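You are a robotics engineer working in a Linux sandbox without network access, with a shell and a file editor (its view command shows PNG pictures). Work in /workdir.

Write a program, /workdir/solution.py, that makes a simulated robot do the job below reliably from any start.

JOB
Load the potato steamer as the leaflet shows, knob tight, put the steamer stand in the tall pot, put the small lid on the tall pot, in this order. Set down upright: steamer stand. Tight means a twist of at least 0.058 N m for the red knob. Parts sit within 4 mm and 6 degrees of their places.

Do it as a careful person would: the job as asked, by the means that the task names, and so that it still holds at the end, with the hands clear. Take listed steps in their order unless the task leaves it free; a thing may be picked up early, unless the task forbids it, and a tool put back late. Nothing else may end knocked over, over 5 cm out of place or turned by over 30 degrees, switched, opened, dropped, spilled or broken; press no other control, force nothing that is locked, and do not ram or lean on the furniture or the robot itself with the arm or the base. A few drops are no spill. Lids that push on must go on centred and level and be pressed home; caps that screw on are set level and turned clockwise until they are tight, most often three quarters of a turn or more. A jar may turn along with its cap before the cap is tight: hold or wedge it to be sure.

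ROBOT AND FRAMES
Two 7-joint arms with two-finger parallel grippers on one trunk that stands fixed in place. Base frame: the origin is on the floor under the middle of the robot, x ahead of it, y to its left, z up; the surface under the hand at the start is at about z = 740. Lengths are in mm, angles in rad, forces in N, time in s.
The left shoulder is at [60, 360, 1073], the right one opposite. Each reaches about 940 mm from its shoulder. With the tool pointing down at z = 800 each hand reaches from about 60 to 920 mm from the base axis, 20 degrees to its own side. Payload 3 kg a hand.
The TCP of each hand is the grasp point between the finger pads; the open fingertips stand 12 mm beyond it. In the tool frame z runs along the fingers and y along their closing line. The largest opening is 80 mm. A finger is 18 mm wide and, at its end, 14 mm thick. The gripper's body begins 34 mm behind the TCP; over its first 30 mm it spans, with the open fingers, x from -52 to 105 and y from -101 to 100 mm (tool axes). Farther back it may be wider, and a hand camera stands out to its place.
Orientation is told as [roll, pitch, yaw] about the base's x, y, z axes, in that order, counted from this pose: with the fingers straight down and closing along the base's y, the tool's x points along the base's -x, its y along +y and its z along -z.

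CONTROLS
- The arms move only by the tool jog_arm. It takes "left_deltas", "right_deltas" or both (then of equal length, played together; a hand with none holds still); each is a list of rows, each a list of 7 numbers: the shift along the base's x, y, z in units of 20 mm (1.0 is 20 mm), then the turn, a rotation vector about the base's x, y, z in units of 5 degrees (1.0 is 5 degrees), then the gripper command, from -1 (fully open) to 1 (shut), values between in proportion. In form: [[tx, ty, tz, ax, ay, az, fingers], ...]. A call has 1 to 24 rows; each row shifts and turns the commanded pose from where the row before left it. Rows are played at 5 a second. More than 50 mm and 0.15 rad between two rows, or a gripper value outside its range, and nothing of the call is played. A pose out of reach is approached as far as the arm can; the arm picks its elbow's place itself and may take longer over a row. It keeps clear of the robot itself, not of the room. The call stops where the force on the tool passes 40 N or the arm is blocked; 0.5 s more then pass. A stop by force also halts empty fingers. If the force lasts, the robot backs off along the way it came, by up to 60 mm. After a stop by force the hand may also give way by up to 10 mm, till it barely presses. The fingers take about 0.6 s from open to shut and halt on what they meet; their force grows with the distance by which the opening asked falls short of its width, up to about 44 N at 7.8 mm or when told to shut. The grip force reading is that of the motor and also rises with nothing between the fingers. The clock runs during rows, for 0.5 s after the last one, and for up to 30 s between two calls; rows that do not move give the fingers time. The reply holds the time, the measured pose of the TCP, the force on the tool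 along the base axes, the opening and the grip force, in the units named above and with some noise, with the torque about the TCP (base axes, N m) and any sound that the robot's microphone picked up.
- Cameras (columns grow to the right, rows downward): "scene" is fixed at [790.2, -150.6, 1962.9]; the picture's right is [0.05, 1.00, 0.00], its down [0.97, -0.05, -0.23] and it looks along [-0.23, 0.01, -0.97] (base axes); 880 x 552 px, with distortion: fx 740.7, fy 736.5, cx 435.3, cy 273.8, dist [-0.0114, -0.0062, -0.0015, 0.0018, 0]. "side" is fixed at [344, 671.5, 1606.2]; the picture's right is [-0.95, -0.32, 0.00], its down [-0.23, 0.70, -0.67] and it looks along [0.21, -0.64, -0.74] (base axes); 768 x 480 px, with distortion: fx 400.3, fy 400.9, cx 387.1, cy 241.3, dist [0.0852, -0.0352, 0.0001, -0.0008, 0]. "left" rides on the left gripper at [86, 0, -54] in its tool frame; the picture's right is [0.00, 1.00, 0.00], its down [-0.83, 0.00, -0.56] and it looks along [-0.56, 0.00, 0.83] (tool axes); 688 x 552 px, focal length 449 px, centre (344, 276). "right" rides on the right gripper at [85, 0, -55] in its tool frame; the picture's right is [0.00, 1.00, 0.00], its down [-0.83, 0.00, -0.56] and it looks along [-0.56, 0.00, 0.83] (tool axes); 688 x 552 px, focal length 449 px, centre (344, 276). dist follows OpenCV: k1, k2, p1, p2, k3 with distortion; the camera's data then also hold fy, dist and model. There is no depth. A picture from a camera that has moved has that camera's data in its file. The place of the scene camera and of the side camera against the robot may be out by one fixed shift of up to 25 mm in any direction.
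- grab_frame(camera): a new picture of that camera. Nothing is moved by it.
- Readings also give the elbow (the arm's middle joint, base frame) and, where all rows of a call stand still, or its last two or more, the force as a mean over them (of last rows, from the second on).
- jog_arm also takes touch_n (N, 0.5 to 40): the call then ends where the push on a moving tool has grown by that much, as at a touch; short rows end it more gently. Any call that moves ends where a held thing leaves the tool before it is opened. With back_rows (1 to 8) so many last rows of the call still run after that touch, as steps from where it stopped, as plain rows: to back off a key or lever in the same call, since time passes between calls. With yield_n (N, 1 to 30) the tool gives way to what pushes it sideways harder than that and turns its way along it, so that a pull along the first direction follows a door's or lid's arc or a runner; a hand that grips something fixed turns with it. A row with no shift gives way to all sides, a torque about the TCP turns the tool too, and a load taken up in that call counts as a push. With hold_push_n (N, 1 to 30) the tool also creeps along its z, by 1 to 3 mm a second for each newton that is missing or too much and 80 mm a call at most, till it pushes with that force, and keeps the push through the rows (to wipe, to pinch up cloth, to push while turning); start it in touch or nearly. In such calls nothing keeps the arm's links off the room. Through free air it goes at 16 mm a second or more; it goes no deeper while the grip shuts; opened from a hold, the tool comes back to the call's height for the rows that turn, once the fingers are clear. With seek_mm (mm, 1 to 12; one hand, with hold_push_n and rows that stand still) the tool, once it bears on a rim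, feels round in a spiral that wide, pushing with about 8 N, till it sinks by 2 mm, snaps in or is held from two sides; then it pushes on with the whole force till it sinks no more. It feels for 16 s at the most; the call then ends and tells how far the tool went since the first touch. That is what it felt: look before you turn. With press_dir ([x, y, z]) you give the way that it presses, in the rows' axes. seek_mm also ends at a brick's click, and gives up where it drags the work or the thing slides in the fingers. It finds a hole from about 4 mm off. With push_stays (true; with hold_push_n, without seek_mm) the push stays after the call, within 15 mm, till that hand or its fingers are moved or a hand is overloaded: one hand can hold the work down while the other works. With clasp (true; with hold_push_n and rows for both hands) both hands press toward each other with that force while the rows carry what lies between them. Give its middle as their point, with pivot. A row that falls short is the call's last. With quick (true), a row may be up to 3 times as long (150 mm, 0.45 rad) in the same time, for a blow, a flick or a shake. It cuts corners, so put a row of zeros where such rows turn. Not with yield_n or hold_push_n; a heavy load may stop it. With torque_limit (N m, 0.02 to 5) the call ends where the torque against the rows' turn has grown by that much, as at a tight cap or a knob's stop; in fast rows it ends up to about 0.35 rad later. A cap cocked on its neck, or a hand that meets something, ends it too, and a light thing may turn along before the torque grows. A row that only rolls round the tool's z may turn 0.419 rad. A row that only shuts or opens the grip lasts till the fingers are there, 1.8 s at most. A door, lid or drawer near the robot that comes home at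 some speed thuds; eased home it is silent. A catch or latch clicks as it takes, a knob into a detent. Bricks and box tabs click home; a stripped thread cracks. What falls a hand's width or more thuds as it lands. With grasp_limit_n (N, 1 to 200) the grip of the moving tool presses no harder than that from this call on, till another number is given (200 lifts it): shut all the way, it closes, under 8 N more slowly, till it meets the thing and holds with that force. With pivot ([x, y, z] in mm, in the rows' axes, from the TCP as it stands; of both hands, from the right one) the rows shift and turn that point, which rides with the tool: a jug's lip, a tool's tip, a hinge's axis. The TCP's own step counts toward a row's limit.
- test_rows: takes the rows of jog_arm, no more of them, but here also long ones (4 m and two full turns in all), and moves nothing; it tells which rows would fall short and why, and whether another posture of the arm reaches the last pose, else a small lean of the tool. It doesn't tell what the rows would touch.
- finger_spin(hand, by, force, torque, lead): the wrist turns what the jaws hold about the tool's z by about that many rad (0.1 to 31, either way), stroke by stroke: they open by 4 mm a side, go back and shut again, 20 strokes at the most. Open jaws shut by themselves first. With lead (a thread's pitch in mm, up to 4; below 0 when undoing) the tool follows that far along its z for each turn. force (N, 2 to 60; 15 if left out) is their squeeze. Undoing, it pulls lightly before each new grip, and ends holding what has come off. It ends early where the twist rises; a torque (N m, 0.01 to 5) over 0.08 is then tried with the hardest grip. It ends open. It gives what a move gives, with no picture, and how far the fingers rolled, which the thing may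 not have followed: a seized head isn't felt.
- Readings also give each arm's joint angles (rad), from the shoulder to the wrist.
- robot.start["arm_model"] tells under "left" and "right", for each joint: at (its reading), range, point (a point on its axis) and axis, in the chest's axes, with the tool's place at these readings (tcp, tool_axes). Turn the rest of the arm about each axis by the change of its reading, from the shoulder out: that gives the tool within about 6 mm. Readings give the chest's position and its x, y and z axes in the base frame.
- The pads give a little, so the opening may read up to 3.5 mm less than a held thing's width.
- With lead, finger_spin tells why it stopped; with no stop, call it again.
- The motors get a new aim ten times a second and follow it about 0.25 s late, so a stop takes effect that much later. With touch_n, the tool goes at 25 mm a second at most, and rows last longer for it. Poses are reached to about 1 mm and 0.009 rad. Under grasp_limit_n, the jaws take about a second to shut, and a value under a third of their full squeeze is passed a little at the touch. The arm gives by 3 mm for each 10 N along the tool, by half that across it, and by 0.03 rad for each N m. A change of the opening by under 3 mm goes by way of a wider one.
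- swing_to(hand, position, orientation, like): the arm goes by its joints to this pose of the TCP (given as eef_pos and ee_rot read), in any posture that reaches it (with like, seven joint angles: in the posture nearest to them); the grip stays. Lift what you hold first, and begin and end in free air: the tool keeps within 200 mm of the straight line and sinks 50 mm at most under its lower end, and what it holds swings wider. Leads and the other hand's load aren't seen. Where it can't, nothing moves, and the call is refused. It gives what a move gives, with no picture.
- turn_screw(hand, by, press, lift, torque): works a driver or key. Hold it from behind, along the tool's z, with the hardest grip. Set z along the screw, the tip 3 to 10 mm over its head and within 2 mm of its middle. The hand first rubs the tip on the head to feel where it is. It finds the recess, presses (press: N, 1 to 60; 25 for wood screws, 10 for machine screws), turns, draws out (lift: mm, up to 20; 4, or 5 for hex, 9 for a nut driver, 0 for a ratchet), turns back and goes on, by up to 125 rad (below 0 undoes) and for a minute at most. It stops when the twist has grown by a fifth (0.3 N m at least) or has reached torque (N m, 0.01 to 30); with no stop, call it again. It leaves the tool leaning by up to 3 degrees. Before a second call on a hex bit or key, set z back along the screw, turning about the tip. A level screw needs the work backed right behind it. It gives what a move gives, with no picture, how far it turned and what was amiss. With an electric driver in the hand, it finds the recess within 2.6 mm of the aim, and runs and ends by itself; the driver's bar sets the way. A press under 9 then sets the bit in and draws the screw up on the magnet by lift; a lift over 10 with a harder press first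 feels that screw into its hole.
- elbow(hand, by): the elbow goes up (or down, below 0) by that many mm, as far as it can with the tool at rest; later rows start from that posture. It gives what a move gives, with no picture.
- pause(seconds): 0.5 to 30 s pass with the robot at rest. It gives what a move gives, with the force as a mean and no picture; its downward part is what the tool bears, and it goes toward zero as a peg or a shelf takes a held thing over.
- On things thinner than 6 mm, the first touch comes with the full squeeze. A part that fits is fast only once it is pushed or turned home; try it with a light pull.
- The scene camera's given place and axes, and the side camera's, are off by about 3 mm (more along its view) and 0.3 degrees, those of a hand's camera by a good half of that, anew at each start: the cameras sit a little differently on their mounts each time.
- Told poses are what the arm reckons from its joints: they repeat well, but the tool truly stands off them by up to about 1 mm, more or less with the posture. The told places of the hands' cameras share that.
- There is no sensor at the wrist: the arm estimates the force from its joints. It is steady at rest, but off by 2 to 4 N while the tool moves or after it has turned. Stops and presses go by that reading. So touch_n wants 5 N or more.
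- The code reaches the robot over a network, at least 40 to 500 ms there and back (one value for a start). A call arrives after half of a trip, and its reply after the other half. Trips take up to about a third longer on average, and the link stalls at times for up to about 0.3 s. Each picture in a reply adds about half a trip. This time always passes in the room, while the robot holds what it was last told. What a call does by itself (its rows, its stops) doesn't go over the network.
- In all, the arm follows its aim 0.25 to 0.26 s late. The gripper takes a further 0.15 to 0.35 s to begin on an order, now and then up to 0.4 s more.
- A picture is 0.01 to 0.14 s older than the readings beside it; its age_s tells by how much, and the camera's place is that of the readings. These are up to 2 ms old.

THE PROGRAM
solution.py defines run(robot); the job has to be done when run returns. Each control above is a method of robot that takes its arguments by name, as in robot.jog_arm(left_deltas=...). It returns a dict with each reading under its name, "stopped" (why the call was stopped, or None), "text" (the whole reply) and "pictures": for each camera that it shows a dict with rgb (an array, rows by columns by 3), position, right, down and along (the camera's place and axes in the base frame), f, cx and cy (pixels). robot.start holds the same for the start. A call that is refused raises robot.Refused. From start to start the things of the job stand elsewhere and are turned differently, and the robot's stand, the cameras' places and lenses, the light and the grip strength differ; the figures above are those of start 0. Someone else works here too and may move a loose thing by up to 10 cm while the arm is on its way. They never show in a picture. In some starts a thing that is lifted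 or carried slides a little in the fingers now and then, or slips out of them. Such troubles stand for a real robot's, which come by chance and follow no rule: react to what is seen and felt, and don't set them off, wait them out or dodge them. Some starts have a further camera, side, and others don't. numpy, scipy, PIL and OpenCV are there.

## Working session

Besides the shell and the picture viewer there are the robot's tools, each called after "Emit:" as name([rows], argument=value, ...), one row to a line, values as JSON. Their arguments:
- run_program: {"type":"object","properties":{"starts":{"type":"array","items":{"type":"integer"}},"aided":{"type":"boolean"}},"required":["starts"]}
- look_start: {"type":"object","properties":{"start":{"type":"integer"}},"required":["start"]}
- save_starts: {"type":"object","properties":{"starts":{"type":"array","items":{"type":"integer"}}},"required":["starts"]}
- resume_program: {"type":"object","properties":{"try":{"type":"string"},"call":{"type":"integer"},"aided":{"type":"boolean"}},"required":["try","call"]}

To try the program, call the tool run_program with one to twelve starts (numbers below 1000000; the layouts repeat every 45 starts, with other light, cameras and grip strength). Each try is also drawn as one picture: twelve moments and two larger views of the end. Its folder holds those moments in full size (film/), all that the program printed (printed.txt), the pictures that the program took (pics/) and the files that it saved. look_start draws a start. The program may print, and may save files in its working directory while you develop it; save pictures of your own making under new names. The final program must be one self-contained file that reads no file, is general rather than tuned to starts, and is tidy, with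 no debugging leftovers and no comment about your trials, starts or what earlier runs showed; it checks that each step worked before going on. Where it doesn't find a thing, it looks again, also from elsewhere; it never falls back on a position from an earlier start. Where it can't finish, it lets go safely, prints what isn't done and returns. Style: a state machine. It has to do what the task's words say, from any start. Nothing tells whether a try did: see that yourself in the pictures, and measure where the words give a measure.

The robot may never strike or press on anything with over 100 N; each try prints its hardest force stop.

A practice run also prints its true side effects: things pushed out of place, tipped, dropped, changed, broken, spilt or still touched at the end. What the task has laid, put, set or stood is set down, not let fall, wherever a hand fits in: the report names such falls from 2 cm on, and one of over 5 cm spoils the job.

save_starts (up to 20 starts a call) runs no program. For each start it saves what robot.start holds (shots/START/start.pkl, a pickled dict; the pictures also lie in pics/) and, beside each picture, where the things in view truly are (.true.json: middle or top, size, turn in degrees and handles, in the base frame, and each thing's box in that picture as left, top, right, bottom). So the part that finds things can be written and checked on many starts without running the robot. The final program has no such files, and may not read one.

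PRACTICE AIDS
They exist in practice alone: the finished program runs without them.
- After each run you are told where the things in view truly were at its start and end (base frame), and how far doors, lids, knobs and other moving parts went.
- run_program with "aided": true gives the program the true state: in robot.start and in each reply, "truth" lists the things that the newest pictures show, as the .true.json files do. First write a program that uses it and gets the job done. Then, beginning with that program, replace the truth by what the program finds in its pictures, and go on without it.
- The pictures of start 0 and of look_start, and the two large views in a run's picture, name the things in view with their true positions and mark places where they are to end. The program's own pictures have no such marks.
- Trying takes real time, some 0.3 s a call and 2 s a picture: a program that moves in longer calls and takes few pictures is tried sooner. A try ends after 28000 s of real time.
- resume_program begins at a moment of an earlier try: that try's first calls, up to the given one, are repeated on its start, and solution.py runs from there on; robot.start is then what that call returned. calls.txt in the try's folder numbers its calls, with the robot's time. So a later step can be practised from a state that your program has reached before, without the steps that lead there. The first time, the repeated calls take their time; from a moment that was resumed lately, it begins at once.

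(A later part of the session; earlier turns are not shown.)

```bash
cd /workdir && wc -l dev/p*.py && cat dev/p4_job.py
```

```text
  101 dev/p1_head.py
  439 dev/p2_vision.py
  360 dev/p3_plan.py
  771 dev/p4_job.py
  105 dev/p9_debug.py
    6 dev/p9_resume.py
 1782 total
# --------------------------------------------------------------------- the job

PARK = {"left": np.array([370.0, 560, 1200, 0, 0, 30]), "right": np.array([390.0, -345, 1300, 0, 0, 0])}
# Lookouts: how far short of the leaflet, y of the left and of the right hand, tilt.
LOOKOUTS = [(290, 370, -100, 28), (290, 90, -350, 28), (150, 90, -350, 18), (150, 370, -110, 18),
            (260, 230, -230, 28), (130, 240, -220, 22), (330, 480, 0, 30), (200, 0, -360, 30)]
LEAST_LOOKOUTS, LOOKOUT_Z = 4, 1130.0
PLATE_CARRY_Z, LID_CARRY_Z, STAND_CARRY_Z = 1000.0, 1020.0, 1105.0
STAND_STRIDE, STAND_TILTS = 5.0, (0, 8, -8, 16, -16, -22)
HUB_GRIP, PLATE_OPENING, PLATE_TILTS = HUB_TOP - 4.0, 50.0, (45, 42)
ROD_ROOM = 97.0
FIRST_CUP_YAW = 180.0
POTATO_DEPTH, POTATO_OPENING, POTATO_FORCE = 7.5, 50.0, 25.0
POTATO_TILTS = (0, 15, -15, -22, 25, 35)
KNOB_DEPTH, KNOB_OPENING = 7.5, 46.0
KNOB_SEARCH = [(0, 0), (-1.8, 0), (1.8, 0), (-0.9, 1.6), (0.9, -1.6), (0.9, 1.6), (-0.9, -1.6),
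               (-3.6, 0), (3.6, 0), (-2.7, 1.6), (2.7, -1.6), (2.7, 1.6), (-2.7, -1.6)]
STROKE, SNUG_STEP = 268.0, 22.3
LIGHT_PRESS, FIRM_PRESS = 2.0, 4.0
PLACE_TOLERANCE, CUP_TOLERANCE, TURN_TOLERANCE = 2.4, 2.8, 3.5
MOST_SETBACKS, MOST_STEPS = 5, 200


class State(Enum):
    """Each state is run by the method of Job that has its name."""
    SURVEY = "look over the table"
    CALIBRATE = "true up the cameras"
    INSPECT_STAND = "check what is on the stand"
    TAKE_PLATE = "take a plate"
    THREAD_PLATE = "put the plate on the rod"
    ALIGN_PLATE = "turn the top plate so that its cups are over those below"
    TAKE_POTATO = "take a potato"
    SEAT_POTATO = "put the potato in a cup"
    CENTRE_POTATO = "shift a potato to the middle of its cup"
    FREE_KNOB = "move the knob to where it can be gripped from above"
    TAKE_KNOB = "take the knob"
    SET_KNOB = "set the knob on the rod"
    TIGHTEN_KNOB = "tighten the knob"
    TAKE_STAND = "take the stand"
    LOWER_STAND = "put the stand in the pot"
    INSPECT_POT = "check the stand in the pot"
    CENTRE_STAND = "shift the stand to the middle of the pot"
    TAKE_LID = "take the lid"
    SET_LID = "put the lid on the pot"
    INSPECT_LID = "check the lid on the pot"
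    RECOVER = "put back what is held and rise"
    GIVE_UP = "set down what could not be put back"
    FINISH = "take the hands away"


def first_of(sightings, name):
    if not sightings:
        raise Setback(f"the {name} is not where it was expected")
    return sightings[0]


def distinct(sightings, spacing):
    """The best sighting of each thing; first those that the most pictures agree on."""
    kept = []
    for thing in sorted(sightings, key=lambda thing: -thing.score):
        same = [other for other in kept if apart(thing.place, other.place) <= spacing]
        if not same:
            kept.append(replace(thing))
        elif apart(thing.place, same[0].place) < 12:
            same[0].score += thing.score
    return sorted(kept, key=lambda thing: -thing.score)


def drum(foot, radius, heights, axes=np.eye(3)):
    """Points that span a cylinder."""
    return np.vstack([foot + (radius * heading(np.arange(0, 360, 15)) + height * UP) @ axes.T for height in heights])


class Job:
    def __init__(self, robot):
        self.robot = robot
        self.scene = Scene()
        self.arms = Arms(robot, self.scene)
        self.hand = "left"
        self.plan = None
        self.held = None
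        self.failed_plans, self.free_places = [], []
        self.stray = self.lowest_plate = None
        self.wood = {}
        self.calibrated = False
        self.knob_turned = 0.0
        self.knob_tight = self.stand_in_pot = self.lid_on = False
        self.setbacks, self.touch_ups = Counter(), Counter()

    def run(self):
        state = State.SURVEY
        for _ in range(MOST_STEPS):
            if state is State.FINISH or self.setbacks[self.progress()] > MOST_SETBACKS:
                break
            state = self.step(state)
        if state is not State.FINISH:
            self.step(State.RECOVER)
            self.step(State.GIVE_UP)
        self.step(State.FINISH)

    def step(self, state):
        try:
            return getattr(self, state.name.lower())()
        except (Setback, self.robot.Refused, ValueError, cv2.error) as trouble:
            print(f"Could not {state.value}: {trouble}.")
            self.setbacks[self.progress()] += 1
            self.failed_plans += [self.plan] if self.plan else []
            return State.RECOVER

    def potatoes_left(self):
        return len(CUP_ANGLES) * (TIERS - self.scene.tiers) + len(self.scene.empty_cups)

    def progress(self):
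        return self.scene.tiers, self.potatoes_left(), self.knob_tight, self.stand_in_pot

    def may_touch_up(self, name):
        """A thing that is a little off its place is set right a few times at the most."""
        self.touch_ups[name, self.progress()] += 1
        return self.touch_ups[name, self.progress()] <= 3

    # ------------------------------------------------------------ shared moves

    def plan_transfer(self, source, target, tilts, hands=HANDS, **turning):
        starts = {hand: self.arms.pose(hand) for hand in hands}
        return plan_transfer(source, target, tilts, starts, self.failed_plans, **turning)

    def park(self, hand):
        if abs(self.arms.pose(hand) - PARK[hand]).max() > 20:
            self.arms.travel(hand, PARK[hand])

    def use(self, hand):
        """Work with this hand from now on, with the other one out of its way."""
        self.hand = hand
        self.park(HANDS[hand == "left"])

    def look_at(self, point, distance, yaw=None):
        yaw = self.arms.pose(self.hand)[5] if yaw is None else yaw
        self.arms.travel(self.hand, plan_look(self.hand, yaw, point, distance, self.scene.posts()))
        return self.arms.look(self.hand)

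    def approach(self, plan, hover):
        self.plan = plan
        self.use(plan.hand)
        self.arms.opening[self.hand] = plan.opening
        self.arms.travel(self.hand, raised(plan.take, hover))

    def take(self, thing, name, plan_for, find, hover, width, force=FULL_FORCE):
        """Go over a thing, look at it again from close by or, if it is hidden there, from above, and grip it."""
        def fitting_plan():
            plan = plan_for(thing)
            if plan.cost >= BARRED:
                raise Setback(f"the hand does not fit at the {name}")
            return plan

        plan = fitting_plan()
        for _ in range(3):
            self.approach(plan, hover)
            sightings = (find(self.arms.look(self.hand), thing.place, 20)
                         or find(self.look_at(plan.take[:3], 280), thing.place, 20))
            vars(thing).update(vars(first_of(sightings, name)))
            plan = fitting_plan()
            if plan.hand == self.plan.hand and np.allclose(plan.take[3:], self.plan.take[3:]):
                break
        self.approach(plan, hover)
        self.arms.move({self.hand: [raised(plan.take, 22)]}, 25)
        self.arms.feel(self.hand, plan.take, stride=5)
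        if self.arms.pose(self.hand)[2] > plan.take[2] + 2.5:
            raise Setback(f"the fingers met something beside the {name}")
        self.arms.grip(self.hand, width, force)
        pose = self.arms.pose(self.hand)
        self.held = thing.seen_from(pose[:3], tool_axes(pose))

    def lower(self, pose, slow_from, beyond, force=8.0):
        """Bring the held thing down to a pose, slowly at the end. Gives the height left over."""
        self.arms.move({self.hand: [raised(pose, slow_from + 15), raised(pose, slow_from)]})
        self.arms.feel(self.hand, raised(pose, -beyond), force)
        return self.arms.pose(self.hand)[2] - pose[2]

    def nudge(self, plan, width):
        """Grip a thing on the stand softly, and shift or turn it a little without lifting it."""
        if plan.cost < BARRED:
            self.approach(plan, 30)
            if self.lower(plan.take, 15, 0) < 3:
                self.arms.grip(self.hand, width, SOFT_FORCE)
                across = np.linspace(plan.take, at_z(plan.leave, plan.take[2]), 6)
                self.arms.move({self.hand: [*across[1:], plan.leave]})
            self.let_go()
        return State.INSPECT_STAND

    def let_go(self, height=TRAVEL_Z):
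        self.arms.let_go(self.hand, self.plan.opening, height)

    def on_ground(self, find, middle):
        """Wraps a finder of small things so that it also tells their height and the rims round them."""
        def find_with_ground(view, near, reach):
            things = find(view, near, reach)
            for thing in things:
                ground, thing.rims = read_ground(view, thing.place, self.wood[self.hand])
                thing.place = view.on_level(view.pixel(thing.place), ground + middle)
            return things
        return find_with_ground

    def confirm_stand(self, view):
        """Make sure that the stand is where it was, and note how it stands now."""
        scene = self.scene
        seen = first_of(find_stand(view, scene.stand.place, 12, scene.tiers), "stand")
        twist = wrap(seen.yaw - scene.stand.yaw, 120)
        if scene.empty_cups and abs(twist) > 15:
            raise Setback("the stand has turned")
        scene.stand = replace(seen, axes=turn("z", scene.stand.yaw + twist))

    # ----------------------------------------------------------------- looking

    def survey(self):
        scene, views = self.scene, []
        for count, (short, left_y, right_y, tilt) in enumerate(LOOKOUTS, 1):
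            self.arms.opening = dict.fromkeys(HANDS, WIDE_OPEN)
            goals = {hand: pose_at((np.clip(scene.back - short, 400, 670), y, LOOKOUT_Z), tilt, 0)
                     for hand, y in zip(HANDS, (left_y, right_y))}
            self.arms.move({hand: plan_way(hand, self.arms.pose(hand), goal, TRAVEL_Z, scene.posts())
                            for hand, goal in goals.items()})
            for hand in HANDS:
                self.arms.straighten(hand)
                view = self.arms.look(hand)
                if hand not in self.wood:
                    self.wood[hand] = wood_warmth(view)
                    self.arms.camera_error[hand] = calibrate_on_pads([view])
                    view.correct(self.arms.camera_error[hand])
                views.append(view)
            if count >= LEAST_LOOKOUTS or not self.calibrated:
                missing = self.take_stock(views)
            if count >= LEAST_LOOKOUTS and not missing:
                break
        if {"stand", "pot", "lid"} & set(missing):
            raise Setback("not found: " + ", ".join(missing))
        if not self.calibrated:
            return State.CALIBRATE
        if self.stand_in_pot:
            return State.TAKE_LID
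        return State.INSPECT_POT if scene.stand.place[2] > TABLE_Z + 4 else State.INSPECT_STAND

    def take_stock(self, views):
        """Note where the things are in these pictures. Gives the names of those that are missing."""
        scene = self.scene

        def everywhere(find, z, spacing):
            return distinct([thing for view in views for thing in view.all(find, z)], spacing)

        def best(things, otherwise=None):
            return max(things, key=lambda thing: thing.score, default=otherwise)

        scene.pot = best(everywhere(find_pot, TABLE_Z, 100), scene.pot if self.stand_in_pot else None)
        stand_found = self.stand_in_pot or self.recognise_stand(views, everywhere)
        lids = [lid for lid in everywhere(find_lid, TABLE_Z, 40) if not self.behind_stand(lid)]
        if self.stand_in_pot:
            lids += everywhere(find_lid, self.lid_seat()[2], 40)
        scene.lid = best(lids)
        scene.plates, scene.potatoes, scene.knob = [], [], None
        if stand_found and scene.tiers < TIERS:
            scene.plates = [plate for plate in everywhere(find_plates, TABLE_Z + TRAY_FLOOR, 100)
                            if all(apart(plate.place, thing.place) > 70 for thing in (scene.stand, scene.lid) if thing)]
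        scene.widen()
        if stand_found and self.potatoes_left():
            scene.potatoes = [potato for potato in everywhere(find_potatoes, TABLE_Z + 2 + POTATO_MIDDLE, 24)
                              if potato.place[0] < scene.back + 60 * potato.seen_twice
                              and not self.behind_stand(potato)]
        if stand_found and not scene.knob_set:
            scene.knob = best(everywhere(find_knobs, TABLE_Z + 2 + KNOB_MIDDLE, 24))
        scene.widen()
        found = {"stand": stand_found, "pot": scene.pot, "lid": scene.lid, "knob": scene.knob or scene.knob_set,
                 "plates": len(scene.plates) >= TIERS - scene.tiers,
                 "potatoes": len(scene.potatoes) >= self.potatoes_left()}
        return [name for name, there in found.items() if not there]

    def recognise_stand(self, views, everywhere):
        """Find the stand near its last place or in the pot, with a plate more or less than thought."""
        scene = self.scene
        options = []
        if scene.stand and self.calibrated:
            places = [at_height(scene.stand.place, TABLE_Z)]
            if self.knob_tight and scene.pot:
                places = [place for place in places if apart(place, scene.pot.place) > POT_RADIUS]
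                places.append(at_height(scene.pot.place, TABLE_Z + POT_FLOOR))
            counts = [tiers for tiers in range(1, TIERS + 1) if abs(tiers - scene.tiers) <= (not scene.knob_set)]
            options = [(stand, tiers) for view, place, tiers in product(views, places, counts)
                       for stand in find_stand(view, place, 130, tiers, 0.5)]
            for stand, _ in options:
                stand.score -= min(apart(stand.place, place) for place in places) / 300
        if scene.tiers <= 1:
            bare = everywhere(find_bare_stand, TABLE_Z, 100)
            options += [(stand, 0) for stand in bare if stand.seen_twice or not options]
        if options:
            scene.stand, tiers = max(options, key=lambda option: option[0].score)
            if tiers != scene.tiers:
                scene.empty_cups = list(CUP_ANGLES) if tiers > scene.tiers else []
                scene.tiers = tiers
        return bool(options)

    def behind_stand(self, thing):
        """Whether the line of sight to a sighting passes through the plates on the stand."""
        stand, sight = self.scene.stand, thing.eye - thing.place
        heights = [stand.place[2] + tier_foot(tier + 1) + CUP_SEAT for tier in range(self.scene.tiers)]
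        crossings = [thing.place + sight * (z - thing.place[2]) / sight[2] for z in heights]
        return any(apart(point, stand.place) < PLATE_RADIUS for point in crossings)

    def calibrate(self):
        """Looks at the stand from opposite sides tell how each camera is turned on its mount."""
< truncated lines 316-472 >
...."""
        def ease_later(potato):
            spot = self.potato_spot(potato, TIERS)
            return -min(spot.costs(hand, tilt, YAWS).min() for hand, tilt in product(HANDS, POTATO_TILTS))

        scene = self.scene
        potatoes = sorted(scene.potatoes[:self.potatoes_left()], key=ease_later)
        easiest = first_of(potatoes[::-1], "potato")
        potato = next((potato for potato in potatoes if self.plan_potato(potato).cost < 8), easiest)
        find = self.on_ground(partial(find_potatoes, least=0.45), POTATO_MIDDLE)
        self.take(potato, "potato", self.plan_potato, find, 70, 2 * POTATO_RADIUS, POTATO_FORCE)
        scene.potatoes = [other for other in scene.potatoes if other is not potato]
        return State.SEAT_POTATO

    def seat_potato(self):
        scene, leave = self.scene, self.plan.leave
        angle = min(scene.empty_cups, key=lambda angle: apart(self.cup_spot(angle).point, leave))
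        lookout = pose_at(at_height(leave, max(TRAVEL_Z, leave[2] + 120)), max(leave[4], 0), leave[5])
        self.arms.travel(self.hand, within_reach(self.hand, lookout))
        view = self.arms.look(self.hand)
        view.hide(drum(view.tcp, 19, (-10, 20), view.tool))
        self.confirm_stand(view)
        pose = self.cup_spot(angle).pose(*leave[4:])
        self.arms.move({self.hand: [at_z(pose, TRAVEL_Z - 10), raised(pose, 30)]})
        if self.lower(pose, 12, 0) > 5:
            raise Setback("the potato met something over its cup")
        self.let_go()
        scene.empty_cups.remove(angle)
        return State.INSPECT_STAND

    def centre_potato(self):
        angle, potato = self.stray
        cup = self.cup_spot(angle)
        source = replace(cup, point=at_height(potato.place, max(potato.place[2], cup.point[2])))
        return self.nudge(self.plan_transfer(source, cup, POTATO_TILTS, period=1000), 2 * POTATO_RADIUS)

    # -------------------------------------------------------------------- knob

    def knob_spot(self, knob, tiers=None):
        return Spot(knob.place, KNOB_DEPTH, KNOB_OPENING, self.scene.posts(knob, tiers=tiers), knob.rims)

    def rod_spot(self, stand_place, height):
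        """The knob's place on the rod, that high over where it is tight."""
        middle = stand_place + (tier_foot(TIERS + 1) + height + KNOB_MIDDLE) * UP
        return Spot(middle, KNOB_DEPTH, KNOB_OPENING, self.scene.posts(self.scene.stand, self.scene.pot))

    def plan_knob(self, knob):
        return self.plan_transfer(self.knob_spot(knob, TIERS), self.rod_spot(self.scene.stand.place, KNOB_TRAVEL), (0,))

    def better_knob_place(self):
        """Where a plate has made room for a knob that is hard to grip from above, if anywhere."""
        cost = self.plan_knob(self.scene.knob).cost if self.scene.knob and self.free_places else 0
        if cost < 4:
            return None
        options = [Thing(place + KNOB_MIDDLE * UP) for place in self.free_places]
        aside = min(options, key=lambda knob: self.plan_knob(knob).cost)
        return aside if self.plan_knob(aside).cost < cost - 2 else None

    def free_knob(self):
        aside = self.better_knob_place()

        def plan_for(knob):
            return self.plan_transfer(self.knob_spot(knob), self.knob_spot(aside), (0, 12, -12, -22, 22, 32))

        self.take(self.scene.knob, "knob", plan_for, self.on_ground(find_knobs, KNOB_MIDDLE), 70, KNOB_WIDTH)
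        self.arms.travel(self.hand, raised(self.plan.leave, 60))
        self.lower(self.plan.leave, 15, 5)
        self.let_go()
        self.scene.knob = aside
        return State.INSPECT_STAND

    def take_knob(self):
        if not self.scene.knob:
            raise Setback("the knob is not to be seen")
        self.take(self.scene.knob, "knob", self.plan_knob, self.on_ground(find_knobs, KNOB_MIDDLE), 70, KNOB_WIDTH)
        self.scene.knob = None
        return State.SET_KNOB

    def stroke_yaw(self):
        """The yaw from which the wrist has a whole clockwise stroke before it."""
        return bearing(self.hand, self.scene.stand.place) + SIDE[self.hand] * SPIN_MIDDLE + STROKE / 2

    def knob_height(self, view):
        """Height of the middle of the knob that is between the upright fingers."""
        sightings = [knob for depth in (6, 12, 0) for knob in find_knobs(view, view.tcp - depth * UP, 25)]
        sight = first_of(sightings, "knob").place - view.eye
        outline = view.eye[2] + sight[2] * apart(view.tcp, view.eye) / np.linalg.norm(sight[:2])
        return outline + KNOB_MIDDLE - KNOB_OUTLINE_MIDDLE

    def set_knob(self):
        """Set the knob down, and hop round a little while it lands on the rod's top."""
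        scene, arms, hand = self.scene, self.arms, self.hand
        yaw = self.stroke_yaw()
        arms.travel(hand, raised(self.rod_spot(scene.stand.place, KNOB_TRAVEL).pose(0, yaw), 70))
        view = arms.look(hand)
        in_hand = np.array([self.held.place[0], 0, view.tcp[2] - self.knob_height(view)])
        view.hide(drum(view.tcp, 17, (-8, in_hand[2] + KNOB_MIDDLE), view.tool))
        self.confirm_stand(view)
        for aside in KNOB_SEARCH:
            pose = pose_at(self.rod_spot(scene.stand.place, KNOB_TRAVEL).point, 0, yaw, in_hand + (*aside, 0))
            arms.move({hand: [raised(pose, 18)]})
            arms.move({hand: [raised(pose, 12)]})
            if not arms.feel(hand, raised(pose, -7), 6, 2):
                break
            if abs(arms.pose(hand)[2] - pose[2]) < 3.5:
                self.press(FIRM_PRESS)
                scene.knob_set, self.knob_turned = True, 0.0
                return State.TIGHTEN_KNOB
            arms.move({hand: [raised(arms.pose(hand), 6)]}, 2)
        raise Setback("the knob does not go onto the rod")

    def press(self, depth):
        """Grip hard and hold the stand down on the table, so that it neither rocks nor rises."""
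        self.arms.play({self.hand: [self.arms.row(self.hand, -depth / 3 * UP)] * 3}, grasp_limit_n=FULL_FORCE)

    def turn_knob(self, angle, rows):
        """Turn clockwise, and follow the thread down."""
        self.knob_turned += angle
        step = angle / rows
        self.arms.play({self.hand: [self.arms.row(self.hand, -THREAD_PITCH * step / 360 * UP, -step * UP)] * rows})

    def turning_spot(self, stand_place):
        return self.rod_spot(stand_place, max(KNOB_TRAVEL - THREAD_PITCH * self.knob_turned / 360, 0) - 2)

    def plan_turning(self, stand):
        return self.plan_transfer(self.turning_spot(stand.place), self.turning_spot(stand.place), (0,))

    def grip_knob_anew(self, press):
        """Open, wind the wrist back, and grip the knob softly about the rod's axis."""
        scene, arms, hand = self.scene, self.arms, self.hand
        arms.let_go(hand, KNOB_OPENING)
        self.confirm_stand(arms.look(hand))
        here = arms.pose(hand)
        axis = scene.stand.place if apart(here, scene.stand.place) > 1.2 else at_height(here, TABLE_Z)
        change = self.turning_spot(axis).pose(0, self.stroke_yaw()) - here
        arms.play({hand: [arms.row(hand, change[:3] / 13, change[5] / 13 * UP)] * 13})
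        arms.grip(hand, KNOB_WIDTH, SOFT_FORCE)
        self.press(press)

    def snug_knob(self):
        """Turn slowly until the stand has to follow the knob, and let go. Gives the twist that this took."""
        scene, arms, hand = self.scene, self.arms, self.hand
        self.confirm_stand(arms.look(hand))
        yaw, twists = scene.stand.yaw, []
        for _ in range(int(STROKE / SNUG_STEP)):
            self.turn_knob(SNUG_STEP, 12)
            twist = arms.twist(hand)
            view = arms.look(hand)
            self.confirm_stand(view)
            if yaw - scene.stand.yaw > SNUG_STEP / 5:
                twists.append(twist)
            yaw = scene.stand.yaw
            if len(twists) == 2:
                if self.knob_height(view) > self.rod_spot(scene.stand.place, 3).point[2]:
                    raise Setback("the knob jams before it is down")
                self.press(LIGHT_PRESS)
                arms.let_go(hand, KNOB_OPENING)
                return np.mean(twists) - arms.twist(hand)
        return 0.0

    def tighten_knob(self):
        """Run the knob down in whole strokes, and turn the rest of the way too slowly to shake the potatoes."""
        if not self.arms.held_width[self.hand]:
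            self.take(self.scene.stand, "stand", self.plan_turning, find_full_stand, 80, KNOB_WIDTH, SOFT_FORCE)
        while self.knob_turned + STROKE < 360 * KNOB_TRAVEL / THREAD_PITCH:
            self.grip_knob_anew(FIRM_PRESS)
            self.turn_knob(STROKE, 24)
        for press in np.linspace(LIGHT_PRESS, FIRM_PRESS, 5):
            self.grip_knob_anew(press)
            twist = self.snug_knob()
            if twist > 1.5 * TIGHT_TORQUE:
                print(f"The knob is tight, with a twist of about {twist:.2f} N m.")
                self.knob_tight = True
                self.let_go()
                return State.INSPECT_STAND
        raise Setback("the knob does not get tight")

    # ----------------------------------------------------------- stand and lid

    def pot_floor(self):
        return at_height(self.scene.pot.place, TABLE_Z + POT_FLOOR)

    def lift_stand(self, goal_for):
        """Grip the knob softly, so that the stand can come to the fingers, then hard, and lift it just clear."""
        def plan_for(stand):
            source, target = self.rod_spot(stand.place, -3), self.rod_spot(goal_for(stand), -3)
            return self.plan_transfer(source, target, STAND_TILTS, ["right"])

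        self.take(self.scene.stand, "stand", plan_for, find_full_stand, 80, KNOB_WIDTH, SOFT_FORCE)
        self.arms.grip("right", KNOB_WIDTH)
        self.arms.move({"right": [raised(self.plan.take, 8)]}, 2)

    def set_stand_down(self):
        self.arms.feel("right", raised(self.plan.leave, -3), 10, 5)
        if self.arms.pose("right")[2] > self.plan.leave[2] + 15:
            raise Setback("the stand met something on its way into the pot")
        self.let_go()
        self.scene.stand.place = self.pot_floor()
        return State.INSPECT_POT

    def look_at_pot(self):
        self.use("right")
        return self.look_at(self.scene.pot.place + POT_TOP * UP, 270, 0)

    def take_stand(self):
        self.scene.pot = first_of(find_pot(self.look_at_pot(), self.scene.pot.place, 20), "pot")
        self.lift_stand(lambda stand: self.pot_floor())
        return State.LOWER_STAND

    def lower_stand(self):
        self.arms.travel("right", at_z(self.plan.leave, STAND_CARRY_Z), STAND_CARRY_Z, STAND_STRIDE)
        self.watch_pot()
        self.arms.move({"right": [at_z(self.plan.leave, STAND_CARRY_Z - 10)]})
        return self.set_stand_down()

    def watch_pot(self):
        """The load hides the pot from the hand that bears it, so the other hand looks."""
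        scene, arms = self.scene, self.arms
        rim = scene.pot.place + POT_TOP * UP
        arms.travel("left", within_reach("left", pose_at(rim, -12, -75, CAMERA_PLACE + 600 * CAMERA_AXES[2])))
        view = arms.look("left")
        self.park("left")
        view.hide(drum(arms.pose("right")[:3], PLATE_RADIUS, (-135, 0)))
        first_of(find_pot(view, scene.pot.place, 8), "pot")

    def inspect_pot(self):
        scene, view = self.scene, self.look_at_pot()
        scene.pot = first_of(find_pot(view, scene.pot.place, 20), "pot")
        scene.stand = first_of(find_full_stand(view, self.pot_floor(), 22), "stand")
        off = apart(scene.stand.place, scene.pot.place) > PLACE_TOLERANCE or scene.stand.slant > 5
        if off and self.may_touch_up("stand"):
            return State.CENTRE_STAND
        self.stand_in_pot = True
        return State.TAKE_LID

    def centre_stand(self):
        shift = self.pot_floor() - self.scene.stand.place
        self.lift_stand(lambda stand: stand.place + shift)
        self.arms.move({"right": [raised(self.plan.leave, 8)]}, 2)
        return self.set_stand_down()

    def lid_spot(self, foot):
        return Spot(foot + LID_KNOB_MIDDLE * UP, 3, 62, self.scene.posts(self.scene.lid))

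    def lid_seat(self):
        return at_height(self.scene.pot.place, TABLE_Z + POT_TOP - LID_SINK)

    def plan_lid(self, lid):
        source = self.lid_spot(lid.place + LID_KNOB_MIDDLE * (lid.axes[:, 2] - UP))
        return self.plan_transfer(source, self.lid_spot(self.lid_seat()), (0, 10, -10, 20, -20), ["right"])

    def take_lid(self):
        self.take(self.scene.lid, "lid", self.plan_lid, find_lid, 130, LID_KNOB_WIDTH)
        return State.SET_LID

    def set_lid(self):
        scene, arms = self.scene, self.arms
        arms.travel("right", raised(self.plan.leave, 100), LID_CARRY_Z, 30)
        view = arms.look("right")
        view.hide(drum(view.tcp, 22, (-8, 28), view.tool))
        scene.pot = first_of(find_pot(view, scene.pot.place, 12), "pot")
        if self.lower(self.lid_spot(self.lid_seat()).pose(*self.plan.leave[4:]), 20, 5) > 15:
            raise Setback("the lid met something over the pot")
        self.let_go(LID_CARRY_Z)
        scene.lid.place = self.lid_seat()
        return State.INSPECT_LID

    def inspect_lid(self):
        scene = self.scene
        scene.lid = first_of(find_lid(self.look_at_pot(), self.lid_seat(), 30), "lid")
        off = np.linalg.norm(scene.lid.place - self.lid_seat()) > PLACE_TOLERANCE or scene.lid.slant > 3
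        if off and self.may_touch_up("lid"):
            return State.TAKE_LID
        self.lid_on = True
        return State.FINISH

    # ------------------------------------------------------------------ ending

    def recover(self):
        arms, hand = self.arms, self.hand
        self.use(hand)
        if arms.held_width[hand] and self.knob_tight == self.scene.knob_set:
            height = max(PLATE_CARRY_Z, STAND_CARRY_Z * self.knob_tight)
            arms.travel(hand, raised(self.plan.take, 60), height, 25)
            self.lower(self.plan.take, 40, 3)
        opening = arms.opening[hand] or min(arms.gap(hand) + 18, WIDE_OPEN)
        arms.let_go(hand, opening, np.clip(arms.pose(hand)[2] + 60, TRAVEL_Z, LID_CARRY_Z))
        self.park(hand)
        return State.SURVEY

    def give_up(self):
        if self.arms.held_width[self.hand]:
            self.arms.feel(self.hand, at_z(self.arms.pose(self.hand), TABLE_Z), stride=5)
            self.let_go()

    def finish(self):
        undone = {f"{TIERS - self.scene.tiers} plate(s) not on the stand": self.scene.tiers < TIERS,
                  f"{self.potatoes_left()} potato(es) not loaded": self.potatoes_left(),
                  "knob not tight": not self.knob_tight, "stand not in the pot": not self.stand_in_pot,
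                  "lid not on the pot": not self.lid_on}
        left = [text for text, so in undone.items() if so]
        print(f"Not done: {', '.join(left)}." if left else "The steamer is loaded and in the pot, and the lid is on.")
        for hand in HANDS:
            self.park(hand)


def run(robot):
    Job(robot).run()
```

```bash
cd /workdir && sed -n 314,474p dev/p4_job.py
```

```text
        errors = np.array([self.arms.camera_error[hand] for hand in HANDS])

        def misfit(x):
            errors[:, 3:5] = x[2:].reshape(2, 2)
            misses = []
            for index, view, pixel in looks:
                view.correct(errors[index])
                misses.append(view.on_level(pixel, TABLE_Z)[:2] - x[:2])
            return np.r_[np.ravel(misses), x[2:] / 10]

        fit = least_squares(misfit, np.r_[self.scene.stand.place[:2], np.zeros(4)])
        if abs(misfit(fit.x)).max() > 1.5:
            raise Setback("the stand moved between the looks")
        self.arms.camera_error = dict(zip(HANDS, errors))
        self.scene.stand.place = at_height(fit.x, TABLE_Z)
        self.calibrated = True
        return State.TAKE_PLATE

    def inspect_stand(self):
        """Look down on the stand, and see whether anything on it has to be set right."""
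        scene = self.scene
        self.use(self.hand)
        top = scene.stand.place + max(tier_foot(scene.tiers) + PLATE_DISC, 0) * UP
        view = self.look_at(top, TRAVEL_Z + 95 - top[2])
        scene.stand = first_of(find_stand(view, scene.stand.place, 30, scene.tiers, 0.55), "stand")
        cups = dict(zip(CUP_ANGLES, read_cups(view, scene.stand, scene.tiers) if scene.tiers else []))
        expected, scene.empty_cups = scene.empty_cups, [angle for angle, (_, potato) in cups.items() if not potato]
        on_plate = find_potatoes(view, top + POTATO_MIDDLE * UP, PLATE_RADIUS) if scene.empty_cups else []
        for potato in on_plate:
            off = {angle: apart(potato.place, seat) for angle, (seat, _) in cups.items()}
            if min(off.values()) > CUP_RADIUS / 2 and self.may_touch_up("loose potato"):
                self.stray = min(scene.empty_cups, key=off.get), potato
                return State.CENTRE_POTATO
        if len(scene.empty_cups) > len(expected):
            raise Setback("a potato is not in its cup")
        askew = TURN_TOLERANCE < abs(self.plate_twist()) < 25
        if askew and not scene.empty_cups and not scene.knob_set and self.may_touch_up("plate"):
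            return State.ALIGN_PLATE
        for angle, (seat, potato) in cups.items():
            if potato and apart(potato.place, seat) > CUP_TOLERANCE and self.may_touch_up("potato"):
                self.stray = angle, potato
                return State.CENTRE_POTATO
        return self.next_step()

    def next_step(self):
        """What the leaflet asks for next."""
        scene = self.scene
        if self.better_knob_place():
            return State.FREE_KNOB
        if scene.empty_cups:
            return State.TAKE_POTATO
        if scene.tiers < TIERS:
            return State.TAKE_PLATE
        if not scene.knob_set:
            return State.TAKE_KNOB
        return State.TAKE_STAND if self.knob_tight else State.TIGHTEN_KNOB

    # ------------------------------------------------------------------ plates

    def hub_spot(self, tier):
        stand = self.scene.stand
        return Spot(stand.place + (tier_foot(tier) + HUB_GRIP) * UP, 0, PLATE_OPENING, self.scene.posts(stand))

    def plate_twist(self):
        """How far the top plate has to turn to stand like the lowest one."""
        stand, lowest = self.scene.stand, self.lowest_plate
        return wrap(lowest.yaw - stand.yaw, 120) if lowest and apart(lowest.place, stand.place) < 8 else 0.0

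    def plan_plate(self, plate):
        """The hand leans far over, so that the rod can pass it; the cups end over those below."""
        scene = self.scene
        source = Spot(plate.place + HUB_GRIP * plate.axes[:, 2], 0, PLATE_OPENING, scene.posts(plate))
        twist = wrap((scene.stand.yaw if scene.tiers else FIRST_CUP_YAW) - plate.yaw, 120)
        return self.plan_transfer(source, self.hub_spot(scene.tiers + 1), PLATE_TILTS, twist=twist, period=120)

    def take_plate(self):
        scene = self.scene
        scene.plates.sort(key=lambda plate: self.plan_plate(plate).cost + apart(plate.place, scene.stand.place) / 100)
        plate = first_of(scene.plates, "plate")
        self.take(plate, "plate", self.plan_plate, partial(find_plates, least=0.4), 140, HUB_WIDTH)
        self.held.place[1] -= (self.held.place + HUB_GRIP * self.held.axes[:, 2])[1]
        scene.plates = [other for other in scene.plates if other is not plate]
        if plate.slant < 2:
            self.free_places += list(plate.place + 25 * heading(np.arange(0, 360, 90)))
        return State.THREAD_PLATE

    def measure_held_plate(self, view):
        """Note how the plate lies in the fingers, which it may have slid or swung in."""
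        fits = []
        for swing, slide in product((0, -5, 5), (0, -4)):
            slid = replace(self.held, place=self.held.place + slide * self.held.axes[:, 2])
            guess = slid.carried_by(view.tcp, view.tool @ turn("y", swing))
            fits.append(fit_rings(view, PLATE_RINGS + HUB_RINGS, guess, 10, 10, (14, 7, 4, 2)))
        plate = max(fits, key=lambda fit: fit.score)
        if plate.score < 0.2:
            raise Setback("the plate does not show in the fingers as it should")
        self.held = plate.seen_from(view.tcp, view.tool)
        view.hide(drum(plate.place, PLATE_RADIUS + 1, [PLATE_DISC], plate.axes))

    def thread_plate(self):
        scene, arms, hand = self.scene, self.arms, self.hand
        for _ in range(3):
            lookout = pose_at(at_height(scene.stand.place, 1130), 12, self.plan.leave[5], CAMERA_PLACE)
            arms.travel(hand, within_reach(hand, lookout), PLATE_CARRY_Z)
            view = arms.look(hand)
            self.measure_held_plate(view)
            self.confirm_stand(view)
            yaw = self.held.carried_by(UP, tool_axes(self.plan.leave)).yaw
            if scene.tiers:
                yaw += wrap(scene.stand.yaw + self.plate_twist() - yaw, 120)
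            foot = tier_foot(scene.tiers + 1)
            seated = self.held.pose_to_be(scene.stand.place + foot * UP, yaw, self.plan.leave[5])
            short = max(scene.stand.place[2] + ROD_TOP - ROD_ROOM - seated[2], -2)
            arms.move({hand: [raised(seated, ROD_TOP - foot + 50), raised(seated, ROD_TOP - foot + 12)]})
            arms.move({hand: [raised(seated, ROD_TOP - foot + 5)]})
            arms.feel(hand, raised(seated, short), stride=5)
            if arms.pose(hand)[2] < seated[2] + max(short, 0) + 3:
                self.let_go()
                if scene.tiers == 1:
                    self.lowest_plate = replace(scene.stand)
                scene.tiers += 1
                scene.empty_cups = list(CUP_ANGLES)
                return State.INSPECT_STAND
            arms.move({hand: [at_z(arms.pose(hand), TRAVEL_Z)]}, 10)
        raise Setback("the plate does not go down the rod")

    def align_plate(self):
        seats = [self.cup_spot(angle).point for angle in CUP_ANGLES]
        potatoes = [(x, y, 13, z + 12, 0) for x, y, z in seats]
        hub = replace(self.hub_spot(self.scene.tiers), opening=HUB_WIDTH + 8, rims=potatoes)
        return self.nudge(self.plan_transfer(hub, hub, PLATE_TILTS, twist=self.plate_twist(), period=1000), HUB_WIDTH)

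    # ---------------------------------------------------------------- potatoes

    def cup_spot(self, angle):
        """The potato is let go a little over its seat, so that the fingertips stay off the plate."""
        scene = self.scene
        foot = scene.stand.place + tier_foot(scene.tiers) * UP
        seat = foot + (CUP_SEAT + 0.5) * UP + CUP_CIRCLE * heading(scene.stand.yaw + angle)
        return Spot(seat, POTATO_DEPTH, POTATO_OPENING, scene.posts(), floor=foot[2] + PLATE_DISC + 1)

    def potato_spot(self, potato, tiers=None):
        return Spot(potato.place, POTATO_DEPTH, POTATO_OPENING, self.scene.posts(potato, tiers=tiers), potato.rims)

    def plan_potato(self, potato):
        plans = [self.plan_transfer(self.potato_spot(potato), self.cup_spot(angle), POTATO_TILTS)
                 for angle in self.scene.empty_cups]
        return min(plans, key=lambda plan: plan.cost)

    def take_potato(self):
        """Those that a tall stack would make hard to reach go first."""
        def ease_later(potato):
            spot = self.potato_spot(potato, TIERS)
            return -min(spot.costs(hand, tilt, YAWS).min() for hand, tilt in product(HANDS, POTATO_TILTS))

        scene = self.scene
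        potatoes = sorted(scene.potatoes[:self.potatoes_left()], key=ease_later)
        easiest = first_of(potatoes[::-1], "potato")
        potato = next((potato for potato in potatoes if self.plan_potato(potato).cost < 8), easiest)
        find = self.on_ground(partial(find_potatoes, least=0.45), POTATO_MIDDLE)
        self.take(potato, "potato", self.plan_potato, find, 70, 2 * POTATO_RADIUS, POTATO_FORCE)
```

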